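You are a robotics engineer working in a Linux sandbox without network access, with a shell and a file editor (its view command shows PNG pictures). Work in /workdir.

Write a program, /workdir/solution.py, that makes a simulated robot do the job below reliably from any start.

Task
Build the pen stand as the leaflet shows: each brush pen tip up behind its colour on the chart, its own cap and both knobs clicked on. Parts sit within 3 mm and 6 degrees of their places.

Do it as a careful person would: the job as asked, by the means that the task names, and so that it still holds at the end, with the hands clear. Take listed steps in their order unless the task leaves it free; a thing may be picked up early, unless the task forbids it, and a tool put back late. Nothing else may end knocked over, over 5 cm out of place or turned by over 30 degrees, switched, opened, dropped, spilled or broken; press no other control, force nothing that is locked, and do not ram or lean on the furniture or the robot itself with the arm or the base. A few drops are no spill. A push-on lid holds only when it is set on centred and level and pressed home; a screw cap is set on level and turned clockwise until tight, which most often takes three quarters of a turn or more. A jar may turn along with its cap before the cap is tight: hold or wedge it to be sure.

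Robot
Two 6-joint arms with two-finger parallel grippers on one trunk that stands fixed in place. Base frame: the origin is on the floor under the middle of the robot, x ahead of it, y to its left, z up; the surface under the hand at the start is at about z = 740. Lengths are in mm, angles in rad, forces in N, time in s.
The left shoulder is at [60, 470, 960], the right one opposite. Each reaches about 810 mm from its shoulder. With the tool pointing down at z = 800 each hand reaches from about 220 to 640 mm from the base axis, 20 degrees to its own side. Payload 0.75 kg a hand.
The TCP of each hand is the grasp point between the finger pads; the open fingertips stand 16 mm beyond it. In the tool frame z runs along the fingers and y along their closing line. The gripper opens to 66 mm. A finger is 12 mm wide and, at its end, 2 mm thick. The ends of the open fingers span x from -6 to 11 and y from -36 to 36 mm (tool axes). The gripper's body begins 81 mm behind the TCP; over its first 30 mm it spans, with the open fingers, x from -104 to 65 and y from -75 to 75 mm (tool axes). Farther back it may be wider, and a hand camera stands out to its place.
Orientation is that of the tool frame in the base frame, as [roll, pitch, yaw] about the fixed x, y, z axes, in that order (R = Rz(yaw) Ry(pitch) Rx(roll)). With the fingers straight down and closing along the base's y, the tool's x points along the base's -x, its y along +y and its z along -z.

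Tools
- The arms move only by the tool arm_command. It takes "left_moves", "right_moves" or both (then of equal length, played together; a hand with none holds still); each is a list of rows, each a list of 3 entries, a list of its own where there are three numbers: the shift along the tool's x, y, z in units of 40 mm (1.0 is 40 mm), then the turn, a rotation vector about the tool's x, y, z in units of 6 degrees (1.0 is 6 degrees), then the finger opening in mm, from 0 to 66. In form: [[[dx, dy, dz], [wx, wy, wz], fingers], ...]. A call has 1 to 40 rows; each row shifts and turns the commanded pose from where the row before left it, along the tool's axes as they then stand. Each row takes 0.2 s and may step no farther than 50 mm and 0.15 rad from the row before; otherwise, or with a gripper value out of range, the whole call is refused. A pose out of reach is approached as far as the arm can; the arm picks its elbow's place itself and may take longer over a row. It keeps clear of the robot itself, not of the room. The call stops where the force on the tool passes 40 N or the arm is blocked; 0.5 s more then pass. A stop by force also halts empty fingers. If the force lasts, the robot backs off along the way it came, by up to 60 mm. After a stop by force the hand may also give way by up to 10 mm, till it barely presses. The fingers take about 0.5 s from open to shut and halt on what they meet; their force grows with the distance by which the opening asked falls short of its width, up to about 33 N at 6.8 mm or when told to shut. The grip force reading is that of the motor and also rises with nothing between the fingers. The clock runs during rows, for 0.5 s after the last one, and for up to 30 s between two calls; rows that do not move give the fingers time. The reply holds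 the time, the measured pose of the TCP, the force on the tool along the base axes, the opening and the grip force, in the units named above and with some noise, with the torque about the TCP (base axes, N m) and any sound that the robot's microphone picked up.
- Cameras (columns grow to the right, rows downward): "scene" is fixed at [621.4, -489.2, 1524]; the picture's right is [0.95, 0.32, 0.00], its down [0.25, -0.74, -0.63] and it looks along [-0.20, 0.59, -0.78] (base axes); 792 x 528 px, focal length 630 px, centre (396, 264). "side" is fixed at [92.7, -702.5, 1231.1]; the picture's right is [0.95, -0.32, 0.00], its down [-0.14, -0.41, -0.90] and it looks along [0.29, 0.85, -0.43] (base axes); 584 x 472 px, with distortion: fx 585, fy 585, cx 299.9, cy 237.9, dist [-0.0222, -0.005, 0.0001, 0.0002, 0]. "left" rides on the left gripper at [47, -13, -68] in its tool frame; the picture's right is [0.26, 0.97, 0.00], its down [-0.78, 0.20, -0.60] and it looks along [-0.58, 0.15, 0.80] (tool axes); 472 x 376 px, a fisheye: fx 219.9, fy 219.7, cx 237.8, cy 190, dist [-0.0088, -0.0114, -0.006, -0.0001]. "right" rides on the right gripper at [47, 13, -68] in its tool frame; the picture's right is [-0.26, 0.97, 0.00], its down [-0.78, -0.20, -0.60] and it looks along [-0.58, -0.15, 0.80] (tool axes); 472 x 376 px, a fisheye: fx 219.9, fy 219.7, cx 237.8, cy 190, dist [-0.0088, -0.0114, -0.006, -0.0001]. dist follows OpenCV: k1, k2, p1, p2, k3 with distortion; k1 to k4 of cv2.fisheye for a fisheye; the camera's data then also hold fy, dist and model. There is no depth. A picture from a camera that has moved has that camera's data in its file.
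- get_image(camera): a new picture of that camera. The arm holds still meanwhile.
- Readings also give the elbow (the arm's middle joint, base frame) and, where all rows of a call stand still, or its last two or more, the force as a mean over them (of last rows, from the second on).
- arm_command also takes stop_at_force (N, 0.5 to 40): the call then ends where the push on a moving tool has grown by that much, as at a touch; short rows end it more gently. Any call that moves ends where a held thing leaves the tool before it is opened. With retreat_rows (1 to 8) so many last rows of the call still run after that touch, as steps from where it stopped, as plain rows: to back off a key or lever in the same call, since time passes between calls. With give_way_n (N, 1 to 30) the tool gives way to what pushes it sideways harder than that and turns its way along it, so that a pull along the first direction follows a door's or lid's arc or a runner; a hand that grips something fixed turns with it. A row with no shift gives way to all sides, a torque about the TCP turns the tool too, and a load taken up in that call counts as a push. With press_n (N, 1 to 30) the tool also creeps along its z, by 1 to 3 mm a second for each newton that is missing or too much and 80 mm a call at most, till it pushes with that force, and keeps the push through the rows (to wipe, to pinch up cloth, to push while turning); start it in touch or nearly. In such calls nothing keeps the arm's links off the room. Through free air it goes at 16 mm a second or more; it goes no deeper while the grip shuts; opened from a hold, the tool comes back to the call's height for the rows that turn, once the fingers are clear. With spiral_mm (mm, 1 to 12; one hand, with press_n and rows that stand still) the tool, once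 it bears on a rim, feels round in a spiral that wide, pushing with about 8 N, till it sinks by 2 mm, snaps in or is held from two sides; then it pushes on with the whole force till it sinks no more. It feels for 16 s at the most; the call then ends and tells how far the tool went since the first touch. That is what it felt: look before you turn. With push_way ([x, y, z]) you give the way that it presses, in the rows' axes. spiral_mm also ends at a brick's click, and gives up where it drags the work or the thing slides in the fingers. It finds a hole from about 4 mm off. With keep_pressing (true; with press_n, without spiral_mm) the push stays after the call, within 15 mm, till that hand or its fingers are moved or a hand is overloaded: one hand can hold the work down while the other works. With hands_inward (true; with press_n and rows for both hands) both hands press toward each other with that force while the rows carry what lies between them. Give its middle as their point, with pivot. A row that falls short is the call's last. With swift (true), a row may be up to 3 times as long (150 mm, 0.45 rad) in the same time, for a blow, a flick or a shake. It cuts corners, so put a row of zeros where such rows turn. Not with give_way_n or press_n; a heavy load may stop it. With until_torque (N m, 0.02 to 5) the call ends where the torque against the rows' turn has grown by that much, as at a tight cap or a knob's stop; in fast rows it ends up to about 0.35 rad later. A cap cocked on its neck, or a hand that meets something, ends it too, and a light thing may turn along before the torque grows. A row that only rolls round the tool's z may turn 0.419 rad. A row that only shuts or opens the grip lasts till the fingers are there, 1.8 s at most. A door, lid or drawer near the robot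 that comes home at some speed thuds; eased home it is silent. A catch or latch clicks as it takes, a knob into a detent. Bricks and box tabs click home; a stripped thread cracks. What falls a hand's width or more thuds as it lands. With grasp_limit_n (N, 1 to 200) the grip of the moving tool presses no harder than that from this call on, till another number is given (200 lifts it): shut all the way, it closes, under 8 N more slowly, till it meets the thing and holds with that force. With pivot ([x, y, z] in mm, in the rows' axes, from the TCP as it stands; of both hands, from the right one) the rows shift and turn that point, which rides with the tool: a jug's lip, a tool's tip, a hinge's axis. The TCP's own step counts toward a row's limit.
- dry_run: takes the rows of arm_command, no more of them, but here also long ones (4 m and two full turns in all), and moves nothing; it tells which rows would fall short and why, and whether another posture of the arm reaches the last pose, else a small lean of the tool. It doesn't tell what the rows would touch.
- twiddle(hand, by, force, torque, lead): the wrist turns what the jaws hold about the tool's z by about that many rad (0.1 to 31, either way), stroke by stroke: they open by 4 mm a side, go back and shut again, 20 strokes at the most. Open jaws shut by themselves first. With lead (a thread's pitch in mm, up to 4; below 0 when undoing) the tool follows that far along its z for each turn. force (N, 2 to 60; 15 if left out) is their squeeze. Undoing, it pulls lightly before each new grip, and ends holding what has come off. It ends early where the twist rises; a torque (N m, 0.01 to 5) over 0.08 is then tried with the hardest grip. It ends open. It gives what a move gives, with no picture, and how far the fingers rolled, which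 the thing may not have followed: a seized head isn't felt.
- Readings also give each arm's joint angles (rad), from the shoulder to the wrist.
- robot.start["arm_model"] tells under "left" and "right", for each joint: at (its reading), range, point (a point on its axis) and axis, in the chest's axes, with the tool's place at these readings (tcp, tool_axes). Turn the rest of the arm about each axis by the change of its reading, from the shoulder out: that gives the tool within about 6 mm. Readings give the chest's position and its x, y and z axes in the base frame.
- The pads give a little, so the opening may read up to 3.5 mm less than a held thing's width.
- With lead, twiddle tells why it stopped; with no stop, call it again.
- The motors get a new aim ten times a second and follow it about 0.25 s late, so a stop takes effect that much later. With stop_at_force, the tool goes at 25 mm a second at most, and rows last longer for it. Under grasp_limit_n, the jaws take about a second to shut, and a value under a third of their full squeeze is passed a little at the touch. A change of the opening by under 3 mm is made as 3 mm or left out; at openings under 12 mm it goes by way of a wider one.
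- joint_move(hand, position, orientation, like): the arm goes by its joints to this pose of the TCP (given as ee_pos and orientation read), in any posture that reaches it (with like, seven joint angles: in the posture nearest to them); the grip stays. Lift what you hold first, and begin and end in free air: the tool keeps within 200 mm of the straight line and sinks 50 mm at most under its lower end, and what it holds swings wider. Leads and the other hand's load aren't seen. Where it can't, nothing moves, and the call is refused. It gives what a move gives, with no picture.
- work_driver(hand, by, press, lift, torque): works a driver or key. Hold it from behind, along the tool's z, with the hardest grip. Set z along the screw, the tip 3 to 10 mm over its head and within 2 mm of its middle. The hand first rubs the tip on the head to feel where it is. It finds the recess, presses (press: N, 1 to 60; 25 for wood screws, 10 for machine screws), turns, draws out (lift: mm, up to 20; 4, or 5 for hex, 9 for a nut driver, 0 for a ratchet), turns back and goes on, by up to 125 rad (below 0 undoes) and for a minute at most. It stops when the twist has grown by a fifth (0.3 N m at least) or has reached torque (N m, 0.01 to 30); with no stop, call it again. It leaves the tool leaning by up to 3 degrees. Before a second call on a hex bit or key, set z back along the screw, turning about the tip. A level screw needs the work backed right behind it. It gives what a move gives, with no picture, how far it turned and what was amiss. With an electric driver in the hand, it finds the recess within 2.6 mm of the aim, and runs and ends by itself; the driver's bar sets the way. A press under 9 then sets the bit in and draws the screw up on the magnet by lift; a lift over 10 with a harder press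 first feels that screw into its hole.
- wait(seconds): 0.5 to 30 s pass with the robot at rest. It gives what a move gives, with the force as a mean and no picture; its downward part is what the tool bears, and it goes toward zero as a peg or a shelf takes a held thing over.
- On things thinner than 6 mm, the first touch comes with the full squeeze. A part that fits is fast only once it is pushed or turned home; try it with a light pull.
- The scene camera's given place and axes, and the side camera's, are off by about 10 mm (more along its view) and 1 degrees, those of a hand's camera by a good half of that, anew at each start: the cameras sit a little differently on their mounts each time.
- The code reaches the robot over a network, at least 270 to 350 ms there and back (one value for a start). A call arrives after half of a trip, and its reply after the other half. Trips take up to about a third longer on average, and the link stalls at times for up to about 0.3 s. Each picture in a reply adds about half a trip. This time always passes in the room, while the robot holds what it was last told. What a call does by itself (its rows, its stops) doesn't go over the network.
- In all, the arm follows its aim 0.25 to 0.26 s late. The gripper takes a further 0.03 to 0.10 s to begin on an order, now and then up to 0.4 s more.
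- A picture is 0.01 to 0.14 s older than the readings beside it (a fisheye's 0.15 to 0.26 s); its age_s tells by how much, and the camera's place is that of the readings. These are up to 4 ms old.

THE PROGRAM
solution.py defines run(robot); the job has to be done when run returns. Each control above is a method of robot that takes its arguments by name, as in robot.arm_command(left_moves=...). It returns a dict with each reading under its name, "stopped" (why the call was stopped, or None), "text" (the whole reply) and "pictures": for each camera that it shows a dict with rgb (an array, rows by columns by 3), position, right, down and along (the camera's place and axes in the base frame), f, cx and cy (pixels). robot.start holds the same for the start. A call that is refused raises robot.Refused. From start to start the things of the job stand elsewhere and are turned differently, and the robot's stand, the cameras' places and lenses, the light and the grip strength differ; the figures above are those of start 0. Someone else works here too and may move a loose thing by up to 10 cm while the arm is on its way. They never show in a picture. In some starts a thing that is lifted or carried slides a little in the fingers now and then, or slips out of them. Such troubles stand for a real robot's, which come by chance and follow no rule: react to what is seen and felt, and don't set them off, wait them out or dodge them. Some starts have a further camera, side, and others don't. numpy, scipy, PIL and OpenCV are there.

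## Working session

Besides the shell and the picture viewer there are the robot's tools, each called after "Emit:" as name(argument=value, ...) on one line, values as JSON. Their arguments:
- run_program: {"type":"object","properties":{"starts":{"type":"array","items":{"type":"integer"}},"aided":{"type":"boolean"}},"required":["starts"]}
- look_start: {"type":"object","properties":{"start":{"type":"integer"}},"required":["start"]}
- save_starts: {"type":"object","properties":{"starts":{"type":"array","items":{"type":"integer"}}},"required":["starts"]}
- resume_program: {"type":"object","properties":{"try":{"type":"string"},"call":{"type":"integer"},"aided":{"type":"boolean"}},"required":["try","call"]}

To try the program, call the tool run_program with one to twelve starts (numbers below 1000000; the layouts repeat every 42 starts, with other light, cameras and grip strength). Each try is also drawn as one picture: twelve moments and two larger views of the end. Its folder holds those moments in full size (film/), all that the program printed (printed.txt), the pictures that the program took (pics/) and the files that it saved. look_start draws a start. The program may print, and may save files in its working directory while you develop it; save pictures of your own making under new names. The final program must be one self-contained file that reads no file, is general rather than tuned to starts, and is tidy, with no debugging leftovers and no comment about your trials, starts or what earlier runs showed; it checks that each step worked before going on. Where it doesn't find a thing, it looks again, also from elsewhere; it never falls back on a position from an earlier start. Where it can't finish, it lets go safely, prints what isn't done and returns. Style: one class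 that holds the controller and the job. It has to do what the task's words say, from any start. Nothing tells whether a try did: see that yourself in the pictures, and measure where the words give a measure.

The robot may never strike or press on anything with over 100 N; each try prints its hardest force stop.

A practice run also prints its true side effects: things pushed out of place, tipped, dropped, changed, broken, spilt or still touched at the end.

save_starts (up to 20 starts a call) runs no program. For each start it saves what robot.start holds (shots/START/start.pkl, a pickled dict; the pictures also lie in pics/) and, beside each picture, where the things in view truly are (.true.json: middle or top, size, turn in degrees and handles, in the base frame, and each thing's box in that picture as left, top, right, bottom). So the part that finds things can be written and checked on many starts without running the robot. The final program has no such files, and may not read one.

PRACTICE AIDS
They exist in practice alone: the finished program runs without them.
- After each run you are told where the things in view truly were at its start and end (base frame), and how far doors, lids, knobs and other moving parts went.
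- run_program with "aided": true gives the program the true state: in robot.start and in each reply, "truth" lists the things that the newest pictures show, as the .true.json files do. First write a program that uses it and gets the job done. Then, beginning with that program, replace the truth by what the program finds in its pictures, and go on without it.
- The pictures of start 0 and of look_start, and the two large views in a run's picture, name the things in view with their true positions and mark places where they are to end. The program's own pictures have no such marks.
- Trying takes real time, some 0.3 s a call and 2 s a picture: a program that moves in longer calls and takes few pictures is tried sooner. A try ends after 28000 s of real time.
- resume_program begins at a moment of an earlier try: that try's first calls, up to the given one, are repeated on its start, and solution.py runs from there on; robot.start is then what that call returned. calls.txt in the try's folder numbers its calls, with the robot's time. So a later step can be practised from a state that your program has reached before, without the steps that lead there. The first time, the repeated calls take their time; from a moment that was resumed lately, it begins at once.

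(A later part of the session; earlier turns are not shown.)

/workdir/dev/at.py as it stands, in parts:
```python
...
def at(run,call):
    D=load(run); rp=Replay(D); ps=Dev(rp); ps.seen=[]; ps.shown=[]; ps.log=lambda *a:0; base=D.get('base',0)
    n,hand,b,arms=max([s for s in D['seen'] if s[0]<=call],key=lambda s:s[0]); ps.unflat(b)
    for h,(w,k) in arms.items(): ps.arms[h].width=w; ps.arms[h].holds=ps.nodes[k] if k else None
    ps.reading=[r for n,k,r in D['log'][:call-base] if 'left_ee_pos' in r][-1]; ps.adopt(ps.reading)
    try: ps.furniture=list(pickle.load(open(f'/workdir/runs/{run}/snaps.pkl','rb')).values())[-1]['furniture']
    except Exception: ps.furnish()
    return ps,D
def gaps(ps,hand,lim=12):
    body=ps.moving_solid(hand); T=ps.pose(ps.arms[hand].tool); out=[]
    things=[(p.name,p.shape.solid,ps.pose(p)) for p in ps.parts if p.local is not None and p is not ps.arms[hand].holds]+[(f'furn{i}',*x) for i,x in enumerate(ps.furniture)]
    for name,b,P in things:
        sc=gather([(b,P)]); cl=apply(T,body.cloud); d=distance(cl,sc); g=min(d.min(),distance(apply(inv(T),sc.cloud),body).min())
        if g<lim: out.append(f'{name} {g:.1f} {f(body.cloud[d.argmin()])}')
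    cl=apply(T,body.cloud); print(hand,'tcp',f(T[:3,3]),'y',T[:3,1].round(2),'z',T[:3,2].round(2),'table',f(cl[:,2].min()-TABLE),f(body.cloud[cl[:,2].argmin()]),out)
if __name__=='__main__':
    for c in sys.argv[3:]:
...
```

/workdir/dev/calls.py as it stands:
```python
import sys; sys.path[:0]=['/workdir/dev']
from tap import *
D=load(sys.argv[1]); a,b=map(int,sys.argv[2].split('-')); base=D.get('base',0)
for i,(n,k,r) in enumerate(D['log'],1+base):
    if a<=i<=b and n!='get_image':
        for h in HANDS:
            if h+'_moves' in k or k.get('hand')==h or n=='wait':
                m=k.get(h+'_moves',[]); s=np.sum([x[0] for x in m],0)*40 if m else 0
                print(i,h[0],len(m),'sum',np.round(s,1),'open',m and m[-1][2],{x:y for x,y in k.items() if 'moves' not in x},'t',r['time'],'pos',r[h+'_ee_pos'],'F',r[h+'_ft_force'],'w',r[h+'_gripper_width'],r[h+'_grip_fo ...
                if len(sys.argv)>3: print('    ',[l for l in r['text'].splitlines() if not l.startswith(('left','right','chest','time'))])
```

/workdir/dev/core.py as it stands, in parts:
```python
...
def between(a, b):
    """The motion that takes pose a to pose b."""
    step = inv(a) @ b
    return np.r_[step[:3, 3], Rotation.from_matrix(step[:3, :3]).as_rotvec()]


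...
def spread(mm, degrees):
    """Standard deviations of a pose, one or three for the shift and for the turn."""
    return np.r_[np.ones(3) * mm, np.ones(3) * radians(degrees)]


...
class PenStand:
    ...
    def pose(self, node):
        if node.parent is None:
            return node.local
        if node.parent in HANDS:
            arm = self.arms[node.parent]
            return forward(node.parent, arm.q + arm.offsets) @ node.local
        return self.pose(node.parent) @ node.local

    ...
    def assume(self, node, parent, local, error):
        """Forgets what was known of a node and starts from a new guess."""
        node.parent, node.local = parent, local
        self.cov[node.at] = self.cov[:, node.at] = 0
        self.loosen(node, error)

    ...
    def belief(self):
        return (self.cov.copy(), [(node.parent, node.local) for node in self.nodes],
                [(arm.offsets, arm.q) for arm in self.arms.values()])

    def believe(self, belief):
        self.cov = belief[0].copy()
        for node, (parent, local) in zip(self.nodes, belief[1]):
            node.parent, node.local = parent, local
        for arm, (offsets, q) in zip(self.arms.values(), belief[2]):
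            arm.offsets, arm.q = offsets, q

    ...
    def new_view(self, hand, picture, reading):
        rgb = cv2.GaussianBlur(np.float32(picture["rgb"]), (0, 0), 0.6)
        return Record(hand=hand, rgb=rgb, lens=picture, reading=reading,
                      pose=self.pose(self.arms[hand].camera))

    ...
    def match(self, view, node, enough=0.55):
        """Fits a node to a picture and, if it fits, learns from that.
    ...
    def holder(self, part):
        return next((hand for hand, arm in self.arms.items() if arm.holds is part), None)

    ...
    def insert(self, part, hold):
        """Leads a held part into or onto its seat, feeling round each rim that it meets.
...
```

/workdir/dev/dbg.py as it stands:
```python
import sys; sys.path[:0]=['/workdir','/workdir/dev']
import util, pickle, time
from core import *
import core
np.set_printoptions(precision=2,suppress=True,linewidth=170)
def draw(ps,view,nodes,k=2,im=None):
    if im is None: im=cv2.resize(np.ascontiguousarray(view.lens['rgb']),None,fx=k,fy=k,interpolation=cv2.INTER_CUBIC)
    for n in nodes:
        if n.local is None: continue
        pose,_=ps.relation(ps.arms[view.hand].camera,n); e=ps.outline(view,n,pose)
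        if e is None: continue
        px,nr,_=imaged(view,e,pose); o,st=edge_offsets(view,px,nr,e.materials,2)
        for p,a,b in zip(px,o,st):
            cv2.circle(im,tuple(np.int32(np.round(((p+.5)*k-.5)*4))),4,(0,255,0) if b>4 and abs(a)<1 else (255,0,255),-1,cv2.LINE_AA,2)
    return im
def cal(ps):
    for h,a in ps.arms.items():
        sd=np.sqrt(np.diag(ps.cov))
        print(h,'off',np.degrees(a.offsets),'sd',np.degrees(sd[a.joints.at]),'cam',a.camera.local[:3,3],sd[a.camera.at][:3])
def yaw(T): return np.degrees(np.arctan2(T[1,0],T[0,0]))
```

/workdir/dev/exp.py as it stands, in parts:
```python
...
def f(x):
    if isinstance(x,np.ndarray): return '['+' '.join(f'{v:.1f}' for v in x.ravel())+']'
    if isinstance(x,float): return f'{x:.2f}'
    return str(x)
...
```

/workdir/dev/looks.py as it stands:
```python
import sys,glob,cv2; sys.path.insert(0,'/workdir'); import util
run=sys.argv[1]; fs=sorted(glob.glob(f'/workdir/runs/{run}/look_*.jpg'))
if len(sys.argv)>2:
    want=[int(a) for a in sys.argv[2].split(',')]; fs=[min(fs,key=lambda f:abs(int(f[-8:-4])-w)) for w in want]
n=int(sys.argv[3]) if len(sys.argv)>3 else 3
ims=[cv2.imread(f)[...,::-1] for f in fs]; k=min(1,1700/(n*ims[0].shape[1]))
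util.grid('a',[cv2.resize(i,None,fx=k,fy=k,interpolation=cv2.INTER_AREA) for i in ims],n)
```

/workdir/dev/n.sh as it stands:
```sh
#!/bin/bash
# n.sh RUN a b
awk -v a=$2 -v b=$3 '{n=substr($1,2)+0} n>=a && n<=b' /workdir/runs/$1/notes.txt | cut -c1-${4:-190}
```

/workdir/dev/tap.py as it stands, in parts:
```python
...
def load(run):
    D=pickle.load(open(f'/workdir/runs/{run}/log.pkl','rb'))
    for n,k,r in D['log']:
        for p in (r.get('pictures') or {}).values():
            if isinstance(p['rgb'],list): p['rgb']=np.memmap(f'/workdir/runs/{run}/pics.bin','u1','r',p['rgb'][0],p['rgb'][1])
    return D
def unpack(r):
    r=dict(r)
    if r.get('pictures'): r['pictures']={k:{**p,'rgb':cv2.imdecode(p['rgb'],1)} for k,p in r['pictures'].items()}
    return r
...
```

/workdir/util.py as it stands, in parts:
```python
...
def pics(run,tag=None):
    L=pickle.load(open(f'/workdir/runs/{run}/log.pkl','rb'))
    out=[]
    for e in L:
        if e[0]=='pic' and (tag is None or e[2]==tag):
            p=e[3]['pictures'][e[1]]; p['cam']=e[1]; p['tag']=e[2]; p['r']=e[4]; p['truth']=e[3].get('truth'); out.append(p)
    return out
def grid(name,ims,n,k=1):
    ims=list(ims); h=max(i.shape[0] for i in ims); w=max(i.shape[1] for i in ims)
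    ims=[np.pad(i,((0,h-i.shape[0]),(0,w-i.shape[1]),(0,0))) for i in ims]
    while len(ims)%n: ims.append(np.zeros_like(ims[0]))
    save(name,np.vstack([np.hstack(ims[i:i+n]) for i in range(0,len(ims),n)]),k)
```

View /workdir/v/a.png

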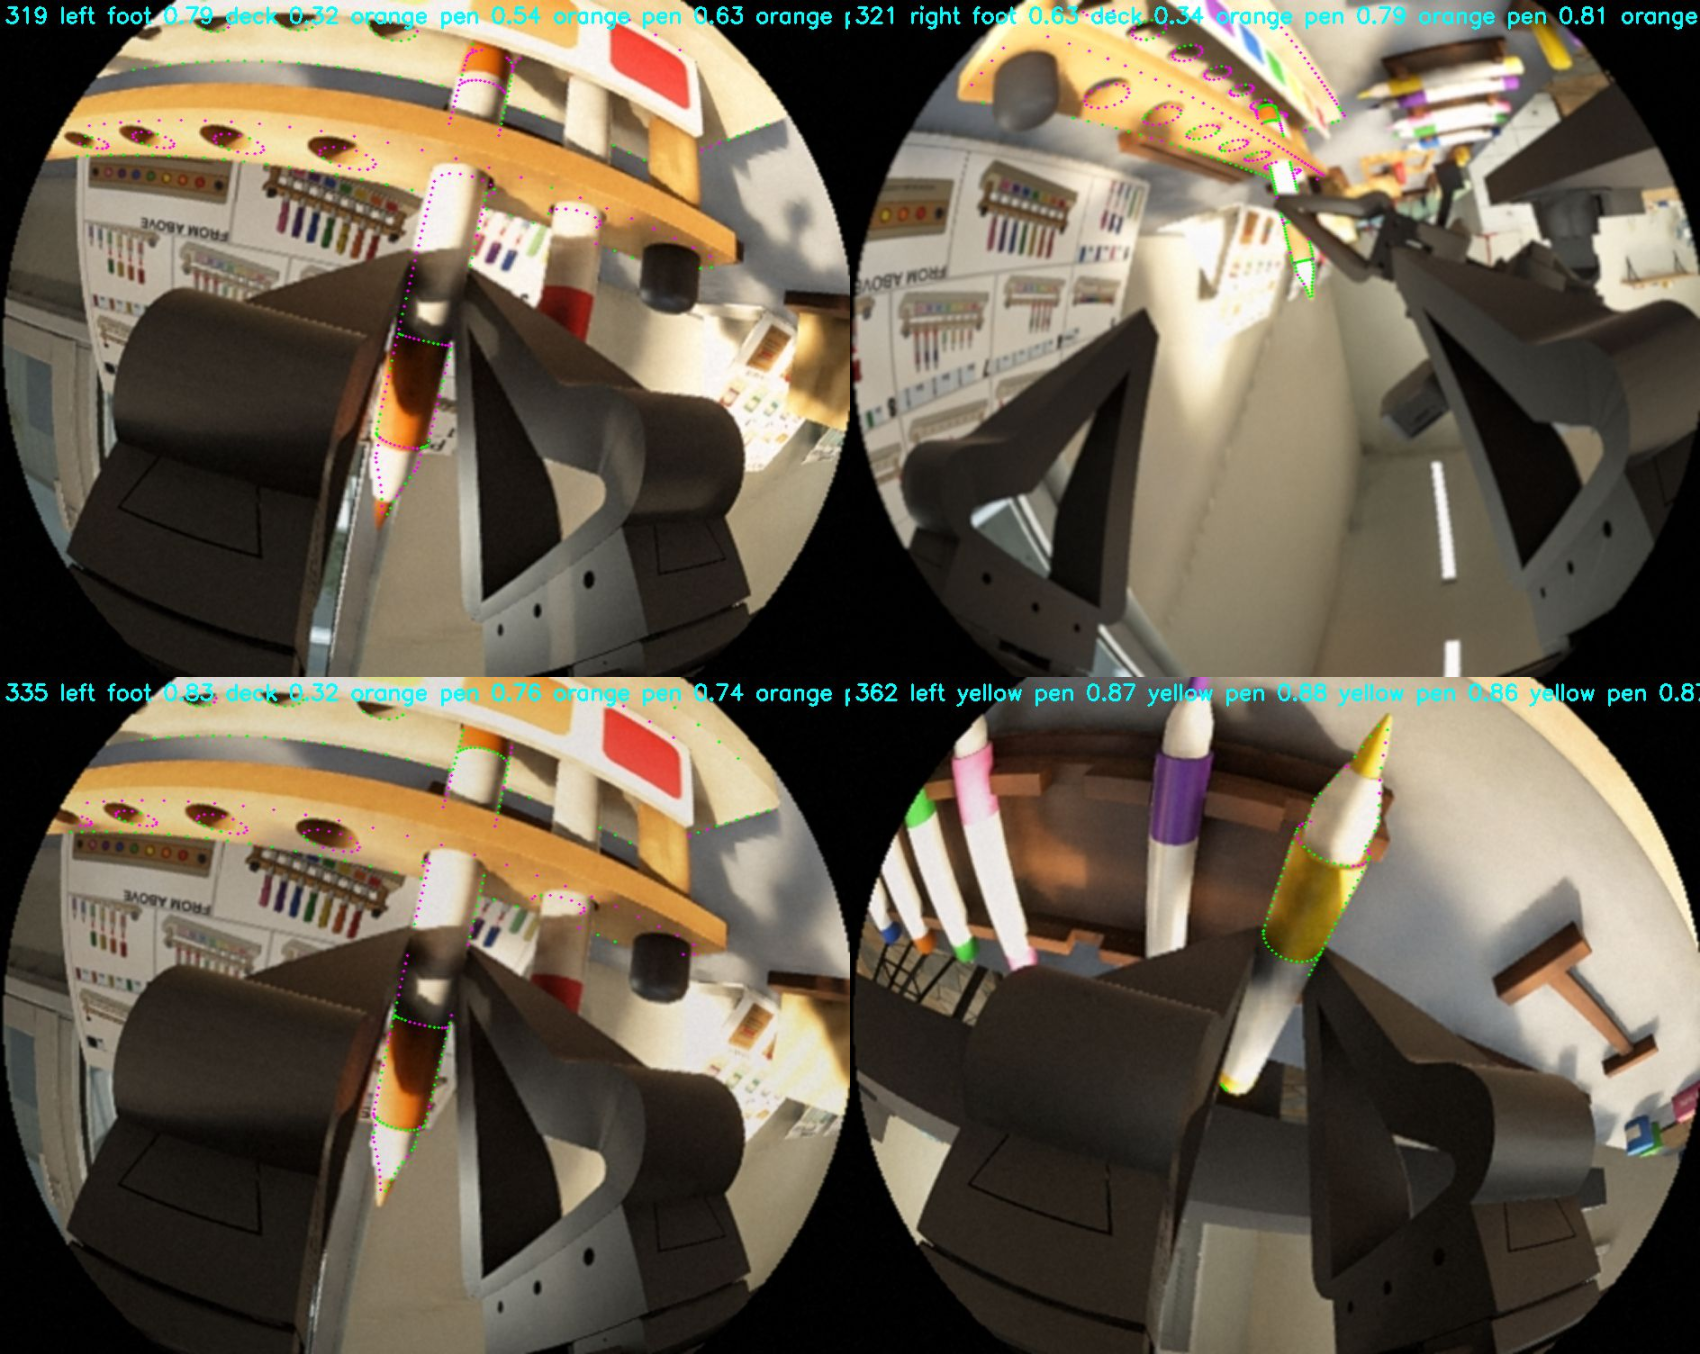

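```bash
cd /workdir && cat > /tmp/a.py <<'E'
import sys; sys.path[:0]=['/workdir/dev']
from at import *
for c in (300,306,308,316,319,321,333,335,337,349,362):
    ps,D=at('027_start4',c); print(c,'foot',f(ps.foot.local[:3,3]),f(np.degrees(np.arctan2(ps.foot.local[1,0],ps.foot.local[0,0]))),'deck',f(ps.deck.local[:3,3]),'sd',f(np.sqrt(np.diag(ps.cov)[ps.foot.at][:3])),f(np.sqrt(np.diag(ps.cov)[ps.deck.at][:3])),'L',f(np.degrees(ps.arms['left'].offsets)))
E
python3 /tmp/a.py; python3 dev/looks.py 027_start4 308,316 2
```

```text
300 foot [468.4 -41.2 765.0] -86.52 deck [0.1 8.5 39.9] sd [0.6 0.6 0.2] [0.1 0.1 0.1] L [0.9 0.0 -0.4 -1.2 -0.5 -0.3]
306 foot [468.3 -41.2 765.1] -86.51 deck [0.1 8.5 39.9] sd [0.7 0.7 0.2] [0.1 0.1 0.1] L [0.9 0.0 -0.4 -1.2 -0.5 -0.3]
308 foot [468.1 -41.3 765.1] -86.32 deck [0.1 8.5 39.9] sd [0.5 0.6 0.2] [0.1 0.1 0.1] L [0.9 0.0 -0.4 -1.2 -0.5 -0.4]
316 foot [468.1 -41.3 765.1] -86.23 deck [0.1 8.5 39.9] sd [0.8 0.8 0.2] [0.1 0.1 0.1] L [0.9 0.0 -0.4 -1.2 -0.5 -0.4]
319 foot [468.6 -41.0 765.1] -86.43 deck [0.1 8.5 39.9] sd [0.5 0.6 0.2] [0.1 0.1 0.1] L [0.9 0.0 -0.4 -1.2 -0.5 -0.4]
321 foot [468.7 -41.0 765.1] -86.42 deck [0.1 8.5 39.9] sd [0.5 0.6 0.2] [0.1 0.1 0.1] L [0.9 0.0 -0.4 -1.2 -0.5 -0.4]
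333 foot [468.4 -40.7 765.0] -86.44 deck [0.1 8.5 39.9] sd [0.8 0.8 0.2] [0.1 0.1 0.1] L [0.9 0.0 -0.4 -1.2 -0.5 -0.4]
335 foot [468.7 -40.7 765.0] -86.43 deck [0.1 8.5 39.9] sd [0.6 0.6 0.2] [0.1 0.1 0.1] L [0.9 0.0 -0.4 -1.2 -0.5 -0.4]
337 foot [468.6 -40.7 765.0] -86.43 deck [0.1 8.5 39.9] sd [0.6 0.6 0.2] [0.1 0.1 0.1] L [0.9 0.0 -0.4 -1.2 -0.5 -0.4]
349 foot [468.6 -40.7 765.0] -86.43 deck [0.1 8.5 39.9] sd [0.7 0.7 0.2] [0.1 0.1 0.1] L [0.9 0.0 -0.4 -1.2 -0.5 -0.4]
362 foot [468.6 -40.6 765.1] -86.41 deck [0.1 8.5 39.9] sd [0.7 0.7 0.2] [0.1 0.1 0.1] L [0.9 0.0 -0.4 -1.2 -0.5 -0.4]
```

View /workdir/v/a.png

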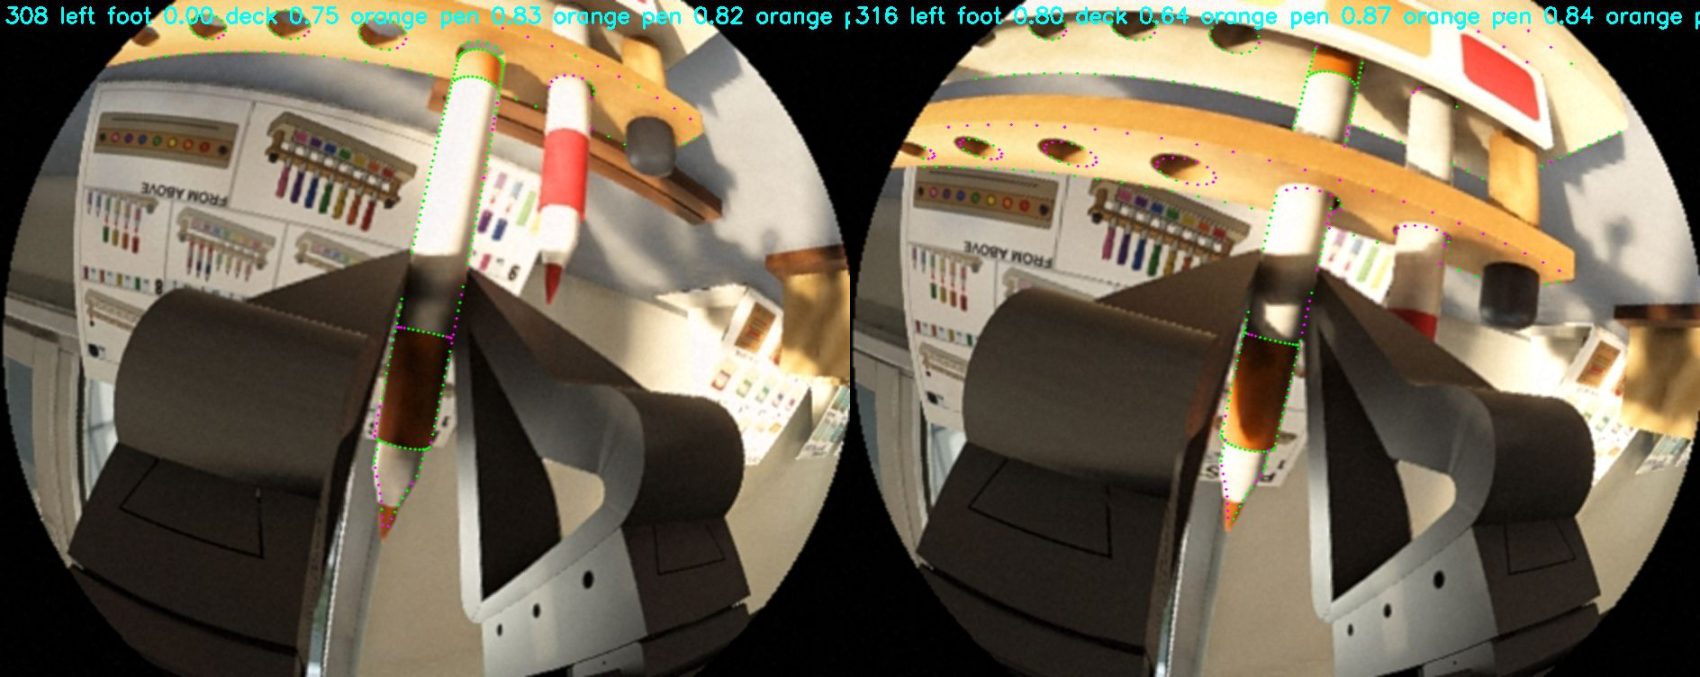

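```bash
cd /workdir && cat > dev/see.py <<'E'
import sys; sys.path[:0]=['/workdir/dev']
from at import *
import util
def view_at(run,c):
    ps,D=at(run,c); n,k,r=D['log'][c-1-D.get('base',0)]; hand=k['camera']; return ps,ps.new_view(hand,unpack(r)['pictures'][hand],ps.reading)
if __name__=='__main__':
    ims=[]
    for c in map(int,sys.argv[2].split(',')):
        ps,v=view_at(sys.argv[1],c); nodes=[p for p in ps.parts if p.name in sys.argv[3].split(',') and p.local is not None]
        im=draw(ps,v,nodes); cv2.putText(im,f'{c} {v.hand}',(5,25),0,.8,(0,255,255),2); ims.append(im)
        print(c,[(p.name,ps.match(v,p,0.6)) for p in nodes])
    n=min(len(ims),2 if len(ims)<5 else 3); k=min(1,1500/(n*ims[0].shape[1]))
    util.grid('a',[cv2.resize(i,None,fx=k,fy=k,interpolation=cv2.INTER_AREA) for i in ims],n)
E
python3 dev/calls.py 027_start4 336-349 | cut -c1-130; python3 dev/see.py 027_start4 337,340,342,344 foot,deck
```

```text
336 r 2 sum [3.7 6.4 0.8] open 66.0 {} t 714.2 pos [450.5, -156.9, 899.4] F [1.0, 0.4, 1.3] w 65.9 0.1 
338 l 9 sum [-68.8  -3.  -44.6] open 0.0 {} t 717.4 pos [455.7, 28.3, 919.1] F [0.4, 0.2, -3.6] w 12.6 32.9 
339 l 0 sum 0 open [] {'hand': 'left', 'position': [455.7739133140694, 28.23219028486843, 919.1089261937756], 'like': [1.108616151
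340 l 17 sum [ 20.  308.8 -36.1] open 0.0 {} t 722.9 pos [337.0, 331.1, 992.0] F [4.3, -2.7, 0.5] w 12.6 33.0 
341 r 19 sum [-40.5  26.8  63.9] open 66.0 {} t 727.7 pos [437.5, -85.6, 880.1] F [-4.5, -4.7, -0.2] w 65.9 0.0 
343 r 4 sum [-40.7  13.6  14.4] open 66.0 {} t 729.9 pos [470.8, -53.9, 872.7] F [-0.5, 0.1, 1.2] w 65.9 0.1 
345 r 4 sum [ 41.2  67.3 -25.6] open 66.0 {} t 732.2 pos [399.6, -10.7, 870.3] F [4.2, 7.2, -1.4] w 65.9 0.1 
347 r 12 sum [  98.5 -293.9 -160. ] open 66.0 {} t 765.9 pos [337.1, -324.4, 999.9] F [3.1, 1.3, 0.1] w 65.9 0.0 
348 l 8 sum [ -6.3 -87.1 211.8] open 0.0 {} t 768.5 pos [312.8, 239.9, 789.1] F [-2.7, 2.1, 2.0] w 12.6 33.0 
337 [('foot', np.float64(0.44545454545454544)), ('deck', np.float64(0.3465982028241335))]Traceback (most recent call last):
  File "/workdir/dev/see.py", line 9, in <module>
    ps,v=view_at(sys.argv[1],c); nodes=[p for p in ps.parts if p.name in sys.argv[3].split(',') and p.local is not None]
         ~~~~~~~^^^^^^^^^^^^^^^
  File "/workdir/dev/see.py", line 5, in view_at
    ps,D=at(run,c); n,k,r=D['log'][c-1-D.get('base',0)]; hand=k['camera']; return ps,ps.new_view(hand,unpack(r)['pictures'][hand],ps.reading)
                                                              ~^^^^^^^^^^
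KeyError: 'camera'
```

```bash
cd /workdir && python3 dev/see.py 027_start4 337,342,344,346 foot,deck
```

```text
337 [('foot', np.float64(0.44545454545454544)), ('deck', np.float64(0.3465982028241335))]
342 [('foot', np.float64(0.9052333804809054)), ('deck', np.float64(0.6207674943566592))]
344 [('foot', np.float64(0.8277830637488107)), ('deck', np.float64(0.5833333333333334))]
346 [('foot', np.float64(0.6483439041578577)), ('deck', np.float64(0.8266666666666667))]
```

View /workdir/v/a.png

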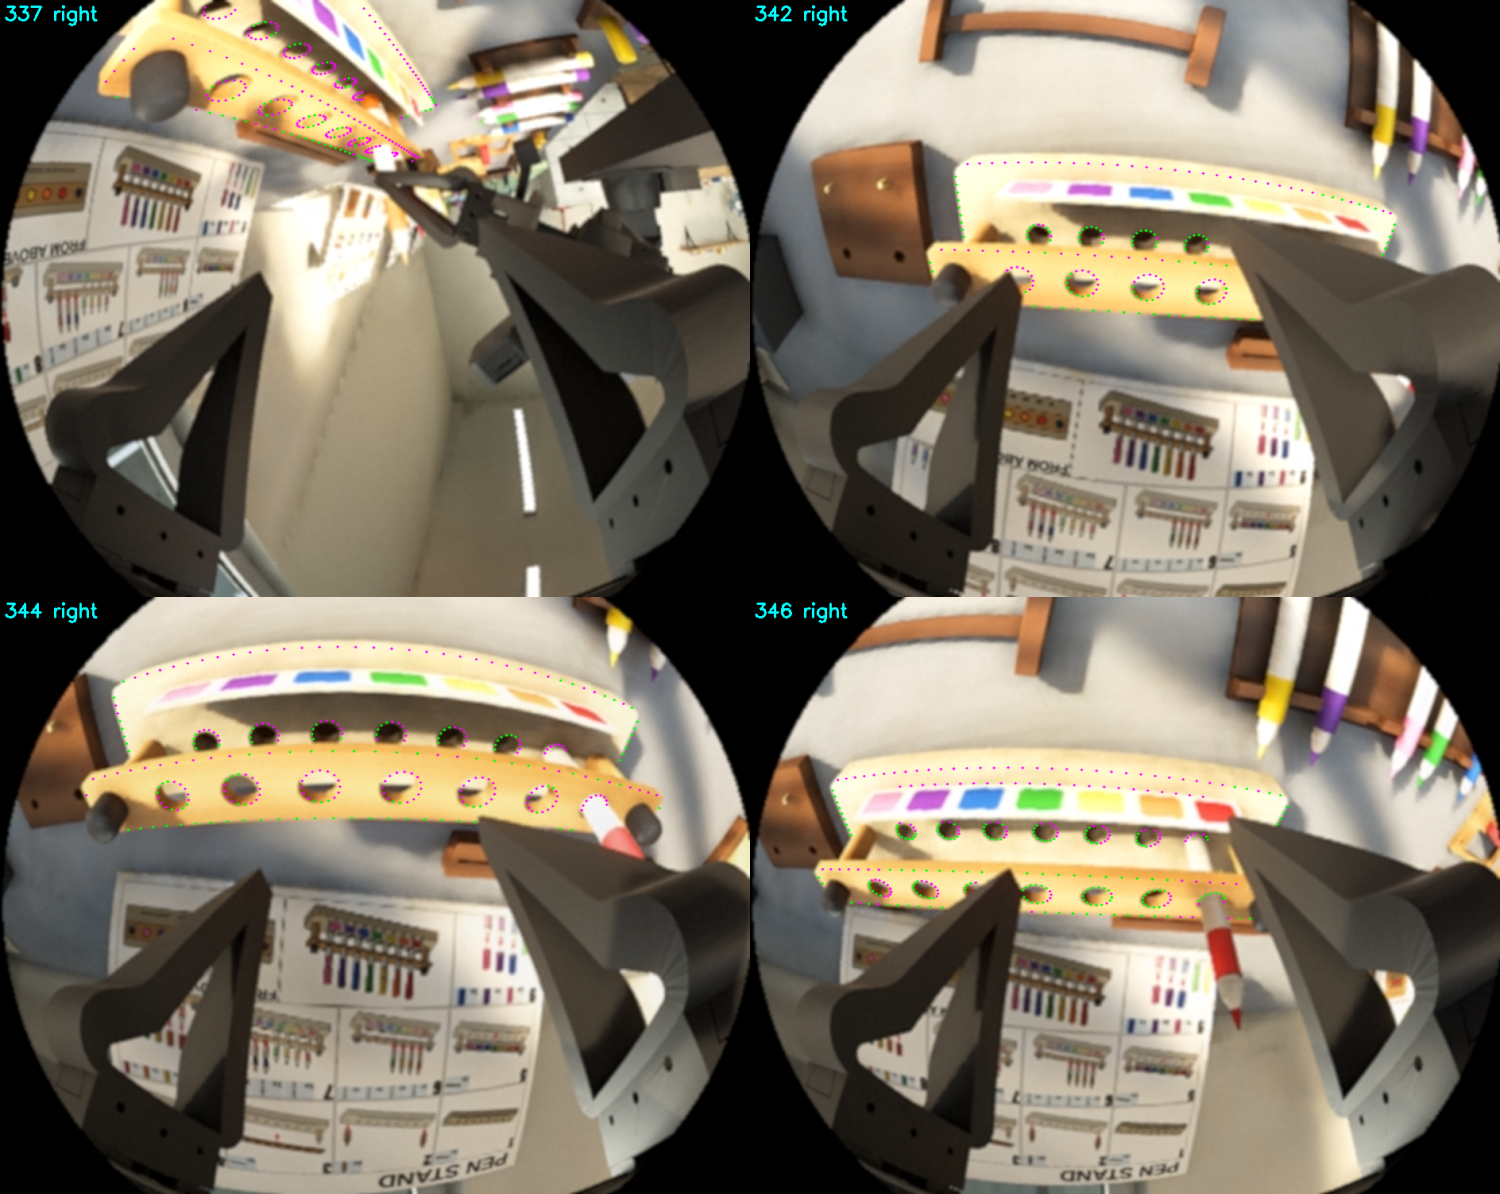

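```bash
cd /workdir && cat > /tmp/a.py <<'E'
import sys; sys.path[:0]=['/workdir/dev']
from see import *
ps,v=view_at('027_start4',342); last=ps.foot.local; b=ps.belief()
for s in (12,6,3):
  for k in range(3):
    ps.assume(ps.foot,None,last,spread((s,s,.3),(.1,.1,s/2))); r=ps.match(v,ps.foot,0.5); print(s,round(r,2),f(between(last,ps.foot.local)[:2]),end='; '); ps.believe(b)
print()
ps,D=at('027_start4',362); gaps(ps,'left',30); print(f(ps.pose(ps.pens[1])[:3]), ps.holder(ps.pens[1]))
E
python3 /tmp/a.py; python3 dev/calls.py 027_start4 348-351 | cut -c1-130; for x in "24 284 306" "24 655 690" "15 560 590"; do set -- $x; echo $x; dev/n.sh 027_start$1 $2 $3 140 | grep -v -E "down|TEXT"; done
```

```text
12 0.75 [0.5 0.1]; 12 0.68 [0.7 -0.2]; 12 0.76 [0.5 0.1]; 6 0.77 [0.5 0.0]; 6 0.76 [0.5 0.1]; 6 0.77 [0.5 0.1]; 3 0.77 [0.5 0.1]; 3 0.76 [0.5 0.1]; 3 0.79 [0.4 0.3]; 
left tcp [346.1 59.9 803.2] y [ 0.18 -0.98  0.  ] z [-0.36 -0.07 -0.93] table 43.80 [-65.5 -0.0 46.2] ['foot 25.1 [54.2 1.6 -6.6]', 'deck 29.2 [63.0 -28.0 -70.0]', 'chart 27.7 [59.4 1.5 -10.5]', 'red pen 25.4 [63.0 28.0 -105.0]', 'orange pen -5.8 [8.0 0.0 17.1]', 'purple pen 17.2 [8.5 -35.0 15.0]', 'furn2 23.5 [8.5 -35.0 15.0]', 'furn4 23.1 [-65.5 -0.0 46.2]', 'furn7 23.1 [-65.5 -0.0 46.2]']
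[-0.8 0.2 -0.5 380.8 -0.2 -1.0 -0.1 65.9 -0.6 0.0 0.8 731.3] None
348 l 8 sum [ -6.3 -87.1 211.8] open 0.0 {} t 768.5 pos [312.8, 239.9, 789.1] F [-2.7, 2.1, 2.0] w 12.6 33.0 
350 l 9 sum [ 41.1  -0.6 -75.6] open 0.0 {} t 771.8 pos [310.5, 240.8, 866.3] F [-0.3, 0.1, -3.2] w 12.6 33.2 
351 l 31 sum [-95.1  36.7  44.7] open 44 {} t 784.2 pos [360.1, 66.7, 816.7] F [-5.2, 4.6, 0.9] w 43.6 0.0 
24 284 306
[288]  seated r knob 1.30 0.54 True true [559, -38, 821] t0 est [560.0 -34.6 821.1]
[288] === done knob 618
[288] plan chart take  left grip 8.00 [-98.8 0.0 44.3] lean 8.53 q [7.0 63.0 38.0 7.0 74.0 -85.0] gape 16 cost 2.92
[291]  look l chart 0.7 true [662, 269, 765] t0 est [661.3 273.8 765.6]
[293]  look l chart 0.66 true [662, 269, 765] t0 est [661.0 273.8 765.4]
[293] TROUBLE the chart is not where it should be
[300]  find chart 3 1.28 true [662, 269, 765] t0 est [660.7 272.5 765.5] up 1.00
[300] plan chart take  left grip 0.00 [-102.5 -0.0 40.0] lean 4.64 q [9.0 64.0 36.0 -1.0 76.0 99.0] gape 16 cost 3.18
[302]  look l chart 0.52 true [662, 269, 765] t0 est [660.7 272.5 765.5]
[302] TROUBLE the chart is not where it should be
24 655 690
[662]  seated l yellow cap 0.94 0.53 True 
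[664]  seated l yellow cap 1.04 0.58 True 
[664] === done yellow cap 1355
[664] plan green cap take  right grip 56.00 [-6.9 0.0 37.7] lean 56.55 q [62.0 37.0 115.0 -71.0 62.0 148.0] gape 16 cost 1.83
[667]  look r green cap 0.28 
[667] TROUBLE the green cap is not where it should be
[673]  find green cap 3 1.27  up 1.00
[673] plan green cap take  right grip 56.00 [-6.9 0.0 37.7] lean 55.17 q [18.0 49.0 86.0 38.0 89.0 -148.0] gape 16 cost 1.83
[675]  look r green cap 1.0 
[677]  look r green cap 0.99 
[681]  track r [0.91] [-2.1 0.1 0.8 0.1 0.1 -0.0] doubt 1.69 w 15.60 
[681] plan green cap put GOAL right grip 56.10 [-4.8 -0.0 36.8] lean 56.16 q [50.0 62.0 35.0 -17.0 28.0 20.0] gape 16 cost 3.53
[683]  track r 0.00 0.83 [0.85, 0.81, 0.74, 0.68] [-1.9 -0.0 0.8 -0.0 0.1 0.0] doubt 0.96 w 15.60 
[685]  track r 0.00 0.81 [0.84, 0.81, 0.74, 0.7] [-1.9 -0.1 0.8 -0.1 0.1 0.0] doubt 0.83 w 15.60 
[688]   above [-1.0 0.0 -1.3 -0.2 0.2 0.3] F [9.1 10.8 -1.1]
15 560 590
[561]  track l 0.00 0.00 [0.82, 0.78, 0.71, 0.63] [1.0 -0.1 1.0 -0.3 0.2 0.0] doubt 2.10 w 15.40 true [579, 133, 929] t1 est [579.2 126.9 93
[563]  track l 0.00 0.92 [0.8, 0.75, 0.68, 0.6] [1.2 -0.0 1.0 -0.3 0.2 0.0] doubt 1.05 w 15.40 true [579, 133, 913] t1 est [579.1 127.2 914.
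[565]   above [0.6 -0.5 0.5 -0.2 -0.1 -0.1] F [-2.6 3.7 1.6]
[580]  seated l orange cap 1.14 0.41 True true [581, 133, 878] t0 est [579.6 127.2 878.5]
[580] === done orange cap 1121
[580] plan yellow cap take  left grip 27.00 [-0.5 0.0 36.5] lean 26.77 q [53.0 47.0 74.0 30.0 46.0 -71.0] gape 16 cost 1.07
[582]  look l yellow cap 0.19 
[582] TROUBLE the yellow cap is not where it should be
[589]  find yellow cap 3 0.87  up 1.00
```

```bash
cd /workdir && cat > dev/moved.py <<'E'
import sys,glob,os; sys.path[:0]=['/workdir/dev']
from tap import *
for d in sorted(sum((glob.glob(f'/workdir/runs/{p}*') for p in sys.argv[1:]),[])):
    D=load(os.path.basename(d)); last={}; out=[]; tcp=[]
    for i,(n,k,r) in enumerate(D['log'],1+D.get('base',0)):
        if 'left_ee_pos' in r: tcp+= [r['left_ee_pos'],r['right_ee_pos']]
        if n!='get_image': continue
        T=r.get('truth') or []
        for name in {t['name'] for t in T}:
            now=[np.array(t['centre'],float) for t in T if t['name']==name]
            if name in last and len(now)==len(last[name][0]):
                old,j=last[name]
                for o in old:
                    p=min(now,key=lambda p:norm(p-o))
                    if norm(p-o)>4 and norm(np.array(tcp[max(j-6,0):])-o,axis=1).min()>(120 if 'deck' in name or 'chart' in name else 75): out.append(f'{i} {name} {o.astype(int)}>{p.astype(int)}')
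            if name not in last or len(now)>=len(last[name][0]): last[name]=now,len(tcp)
    print(os.path.basename(d),'; '.join(out[:8]))
E
python3 dev/moved.py 026 027_start0 027_start15 027_start2 027_start35 027_start9; python3 dev/see.py 027_start24 667,704,781,302 "green cap,blue cap,pink cap,chart" >/dev/null; cp v/a.png v/b.png; dev/n.sh 027_start24 700 790 120 | grep -E "look|find|plan"| grep -v put
```

```text
026_start28 
026_start3 683 blue brush pen [499  69 819]>[502  73 818]; 691 blue brush pen [502  73 818]>[499  69 818]
027_start0 432 orange brush pen [477 147 818]>[473 147 819]; 432 pillar knob [477 213 821]>[473 212 822]; 447 orange brush pen [472 146 819]>[477 147 818]; 447 pillar knob [472 212 822]>[477 214 821]; 447 pillar knob [469 -48 822]>[475 -46 821]; 447 red brush pen [472 178 819]>[477 179 818]
027_start15 
027_start24 
027_start35 348 pillar knob [ 563 -183  822]>[ 557 -182  822]; 357 pillar knob [ 560 -183  821]>[ 556 -183  822]; 370 pillar knob [ 556 -183  822]>[ 560 -182  821]
027_start9 
[701] plan blue cap take  left grip 27.00 [-0.5 0.0 36.5] lean 27.42 q [61.0 59.0 50.0 -1.0 44.0 2.0] gape 16 cost 1.42
[704]  look l blue cap 0.04 
[711]  find blue cap 3 1.10  up 1.00
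[711] plan blue cap take  left grip 38.00 [-4.2 0.0 39.4] lean 38.05 q [53.0 62.0 48.0 38.0 51.0 -72.0] gape 16 cost 1.9
[714]  look l blue cap 1.0 
[716]  look l blue cap 0.94 
[746] plan purple cap take  left grip 38.00 [-1.7 0.0 36.3] lean 37.65 q [47.0 50.0 73.0 47.0 45.0 -89.0] gape 16 cost 1
[748]  look l purple cap 0.82 
[750]  look l purple cap 0.86 
[779] plan pink cap take  right grip 38.00 [-1.7 0.0 30.3] lean 37.47 q [29.0 40.0 98.0 48.0 55.0 -125.0] gape 16 cost 1
[781]  look r pink cap 0.31 
[787]  find pink cap 3 1.16  up 1.00
[787] plan pink cap take  right grip 38.00 [-1.7 0.0 30.3] lean 38.45 q [61.0 34.0 110.0 -60.0 44.0 124.0] gape 16 cost 
[789]  look r pink cap 0.99 
```

View /workdir/v/b.png

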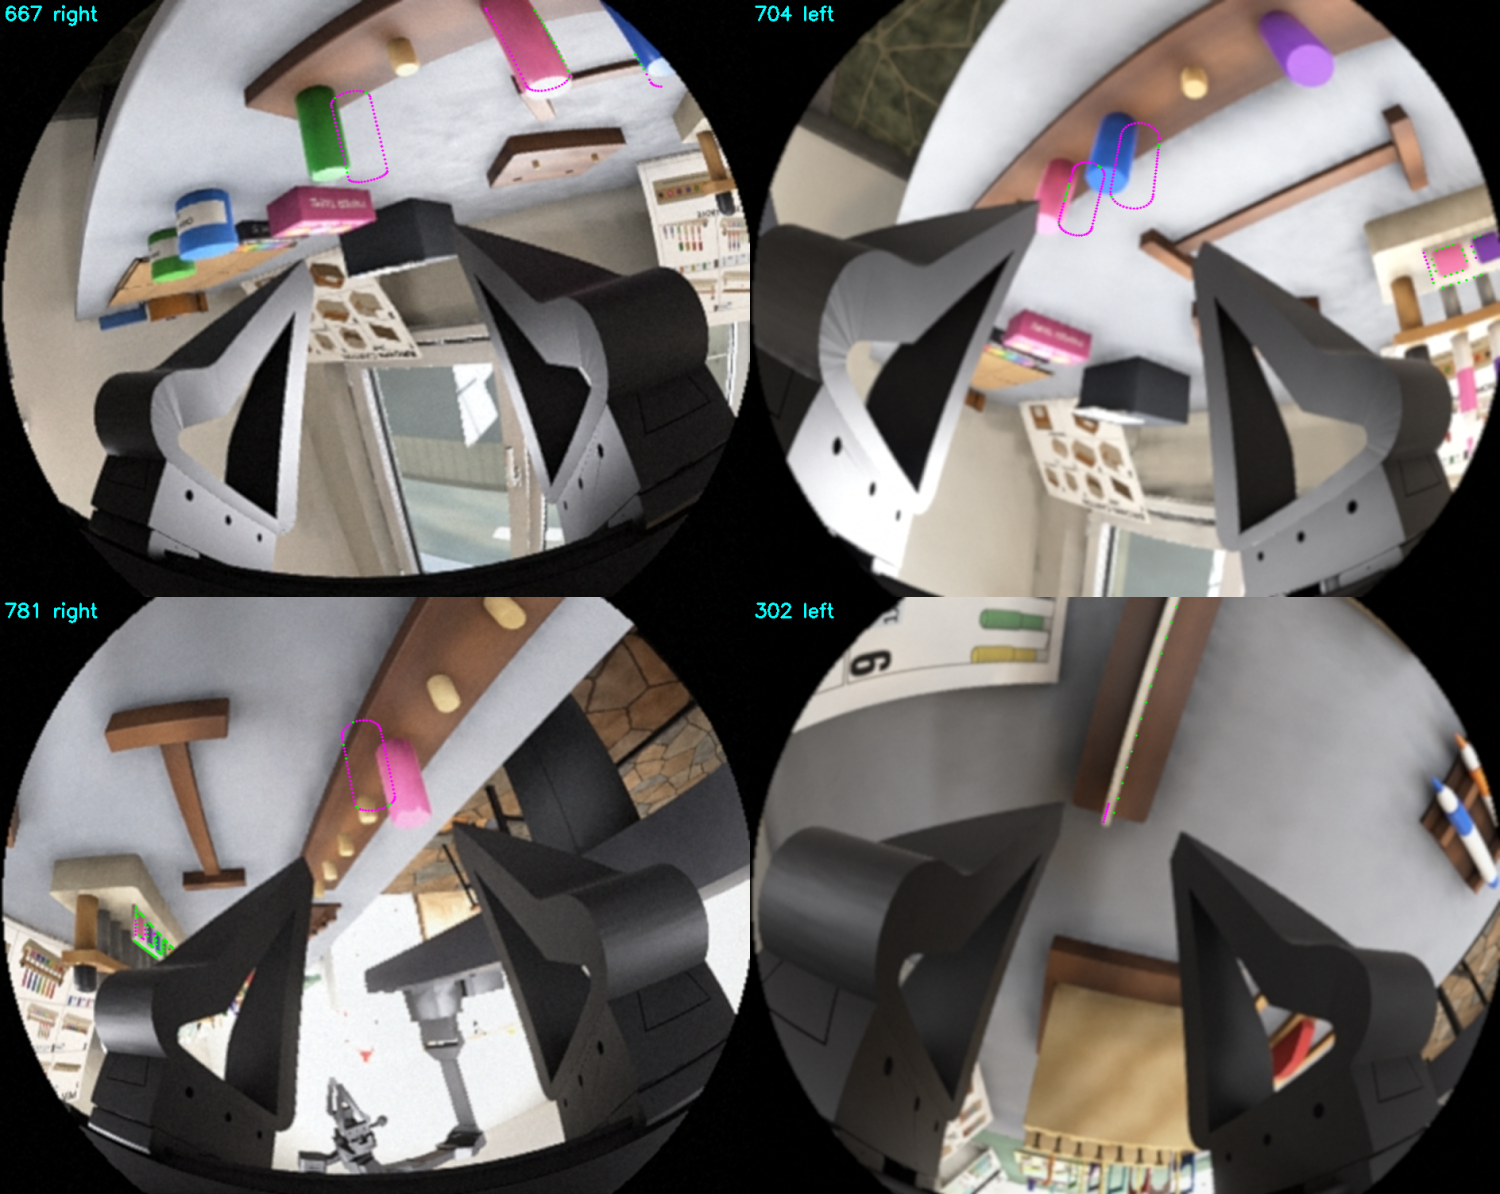

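```bash
cd /workdir && dev/n.sh 027_start9 93 146 150 | grep -v TEXT; python3 dev/calls.py 027_start9 95-102 | cut -c1-130; python3 - <<'E'
import cv2,glob,sys; sys.path.insert(0,'/workdir'); import util
fs=sorted(glob.glob('/workdir/runs/027_start9/film/*')); print([f.split('/')[-1] for f in fs])
ims=[cv2.imread(f)[...,::-1] for f in (fs[0],fs[4])]; util.grid('a',ims,2)
E
```

```text
[94]  seated l pillar 1.03 0.53 False true [511, 102, 787] t0 est [515.2 101.6 788.3]
[94] === done pillar 211
[94] plan pillar take  right grip 76.00 [-9.1 0.0 49.8] lean 14.07 q [-4.0 39.0 93.0 19.0 44.0 99.0] gape 16 cost 1.66
[98] TROUBLE the right arm is held back
[98] plan pillar take  right grip 76.00 [-9.1 0.0 49.8] lean 14.07 q [-4.0 39.0 93.0 19.0 44.0 99.0] gape 16 cost 6.66
[101] TROUBLE the right arm is held back
[101] plan pillar take  right grip 64.00 [-10.1 -0.0 65.1] lean 26.07 q [-10.0 39.0 98.0 39.0 43.0 -103.0] gape 10 cost 3.27
[105]  look r pillar 0.93 true [539, -440, 749] t90 est [543.2 -442.2 748.8]
[107]  look r pillar 0.93 true [539, -440, 749] t90 est [543.3 -442.2 748.7]
[110] TROUBLE the right hand was stopped in row 5 (right hand): the force on the tool passed its limit at 47 N (the readings are from after the stop);
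[111] plan pillar take  right grip 76.00 [-9.1 0.0 49.8] lean 14.40 q [-4.0 39.0 93.0 20.0 44.0 98.0] gape 16 cost 11.87
[114] TROUBLE the right arm is held back
[114] plan pillar take  right grip 64.00 [-10.1 -0.0 65.1] lean 26.40 q [-10.0 39.0 98.0 39.0 43.0 -104.0] gape 10 cost 8.82
[116]  look r pillar 0.93 true [539, -440, 749] t90 est [543.5 -442.0 748.6]
[118]  look r pillar 0.92 true [539, -440, 749] t90 est [543.7 -442.0 748.5]
[119] TROUBLE the right hand was stopped in row 5 (right hand): the force on the tool passed its limit at 48 N (the readings are from after the stop);
[120] plan pillar take  right grip 76.00 [-9.1 0.0 49.8] lean 20.86 q [-1.0 34.0 106.0 21.0 21.0 94.0] gape 6 cost 16.34
[123] TROUBLE the right arm is held back
[123] plan pillar take  right grip 76.00 [-9.1 0.0 40.8] lean 14.64 q [-3.0 40.0 92.0 20.0 44.0 99.0] gape 16 cost 19.58
[124] TROUBLE the right hand was stopped in row 3 (right hand): the force on the tool passed its limit at 46 N (the readings are from after the stop);
[124] plan pillar take  right grip 64.00 [-10.1 -0.0 65.1] lean 26.64 q [-10.0 39.0 98.0 39.0 43.0 -104.0] gape 6 cost 14.16
[126]  look r pillar 0.92 true [539, -440, 749] t90 est [543.5 -441.8 748.4]
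[128]  look r pillar 0.9 true [539, -440, 749] t90 est [543.6 -441.7 748.4]
[129] TROUBLE the right hand was stopped in row 6 (right hand): the force on the tool passed its limit at 45 N (the readings are from after the stop);
[130] plan pillar take  right grip 72.00 [-8.7 0.0 68.5] lean 23.83 q [-5.0 33.0 109.0 37.0 21.0 74.0] gape 6 cost 18.64
[132]  look r pillar 0.98 true [539, -440, 749] t90 est [543.7 -441.3 748.4]
[134]  look r pillar 0.98 true [539, -440, 749] t90 est [543.4 -441.3 748.4]
[141]  track r [0.96] [-0.7 0.2 0.2 0.2 0.8 0.0] doubt 1.81 w 6.70 true [541, -442, 794] t91 est [545.3 -443.5 793.9]
[141] plan pillar put GOAL right grip 72.82 [-9.0 0.0 68.1] lean 72.75 q [53.0 54.0 79.0 -85.0 70.0 131.0] gape 16 cost 2.18
[144] TROUBLE the right arm is held back
[145] plan pillar put GOAL right grip 72.82 [-9.0 0.0 68.1] lean 72.91 q [13.0 56.0 76.0 83.0 72.0 -130.0] gape 16 cost 2.52
95 l 19 sum [ 125.1  -39.7 -190.1] open 34.0 {} t 220.9 pos [340.4, 332.8, 1000.2] F [3.6, -1.0, -0.1] w 34.5 0.0 
96 r 24 sum [-372.1 -355.1   86.9] open 48 {} t 226.8 pos [532.4, -459.9, 831.5] F [-9.0, -1.1, 23.2] w 46.5 0.0 
97 r 0 sum 0 open [] {'hand': 'right', 'position': [532.4263240021841, -459.9393936959693, 831.4838941573018], 'like': [-0.0921311
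98 r 3 sum [-5.7  1.3 16.9] open 48 {} t 229.4 pos [534.8, -460.1, 831.0] F [-17.7, 0.3, 28.2] w 46.0 0.0 
99 r 2 sum [-2.4 -4.3  2.8] open 48 {} t 235.2 pos [535.3, -460.2, 830.6] F [-14.1, -0.3, 35.2] w 45.8 0.0 
100 r 0 sum 0 open [] {'hand': 'right', 'position': [535.281043927781, -460.20469370672663, 830.5908469381834], 'like': [-0.088642
101 r 3 sum [-10.5  -5.   18. ] open 48 {} t 237.8 pos [535.0, -460.1, 830.8] F [-10.0, 0.2, 30.3] w 46.0 0.1 
102 r 27 sum [ -2.1 -14.4  -8.2] open 38 {} t 248.4 pos [517.2, -480.5, 803.7] F [1.7, -0.5, 0.3] w 38.2 0.0 
['00_0s.png', '01_34s.png', '02_85s.png', '03_181s.png', '04_262s.png', '05_367s.png', '06_505s.png', '07_705s.png', '08_938s.png', '09_1162s.png', '10_1359s.png', '11_1583s.png']
```

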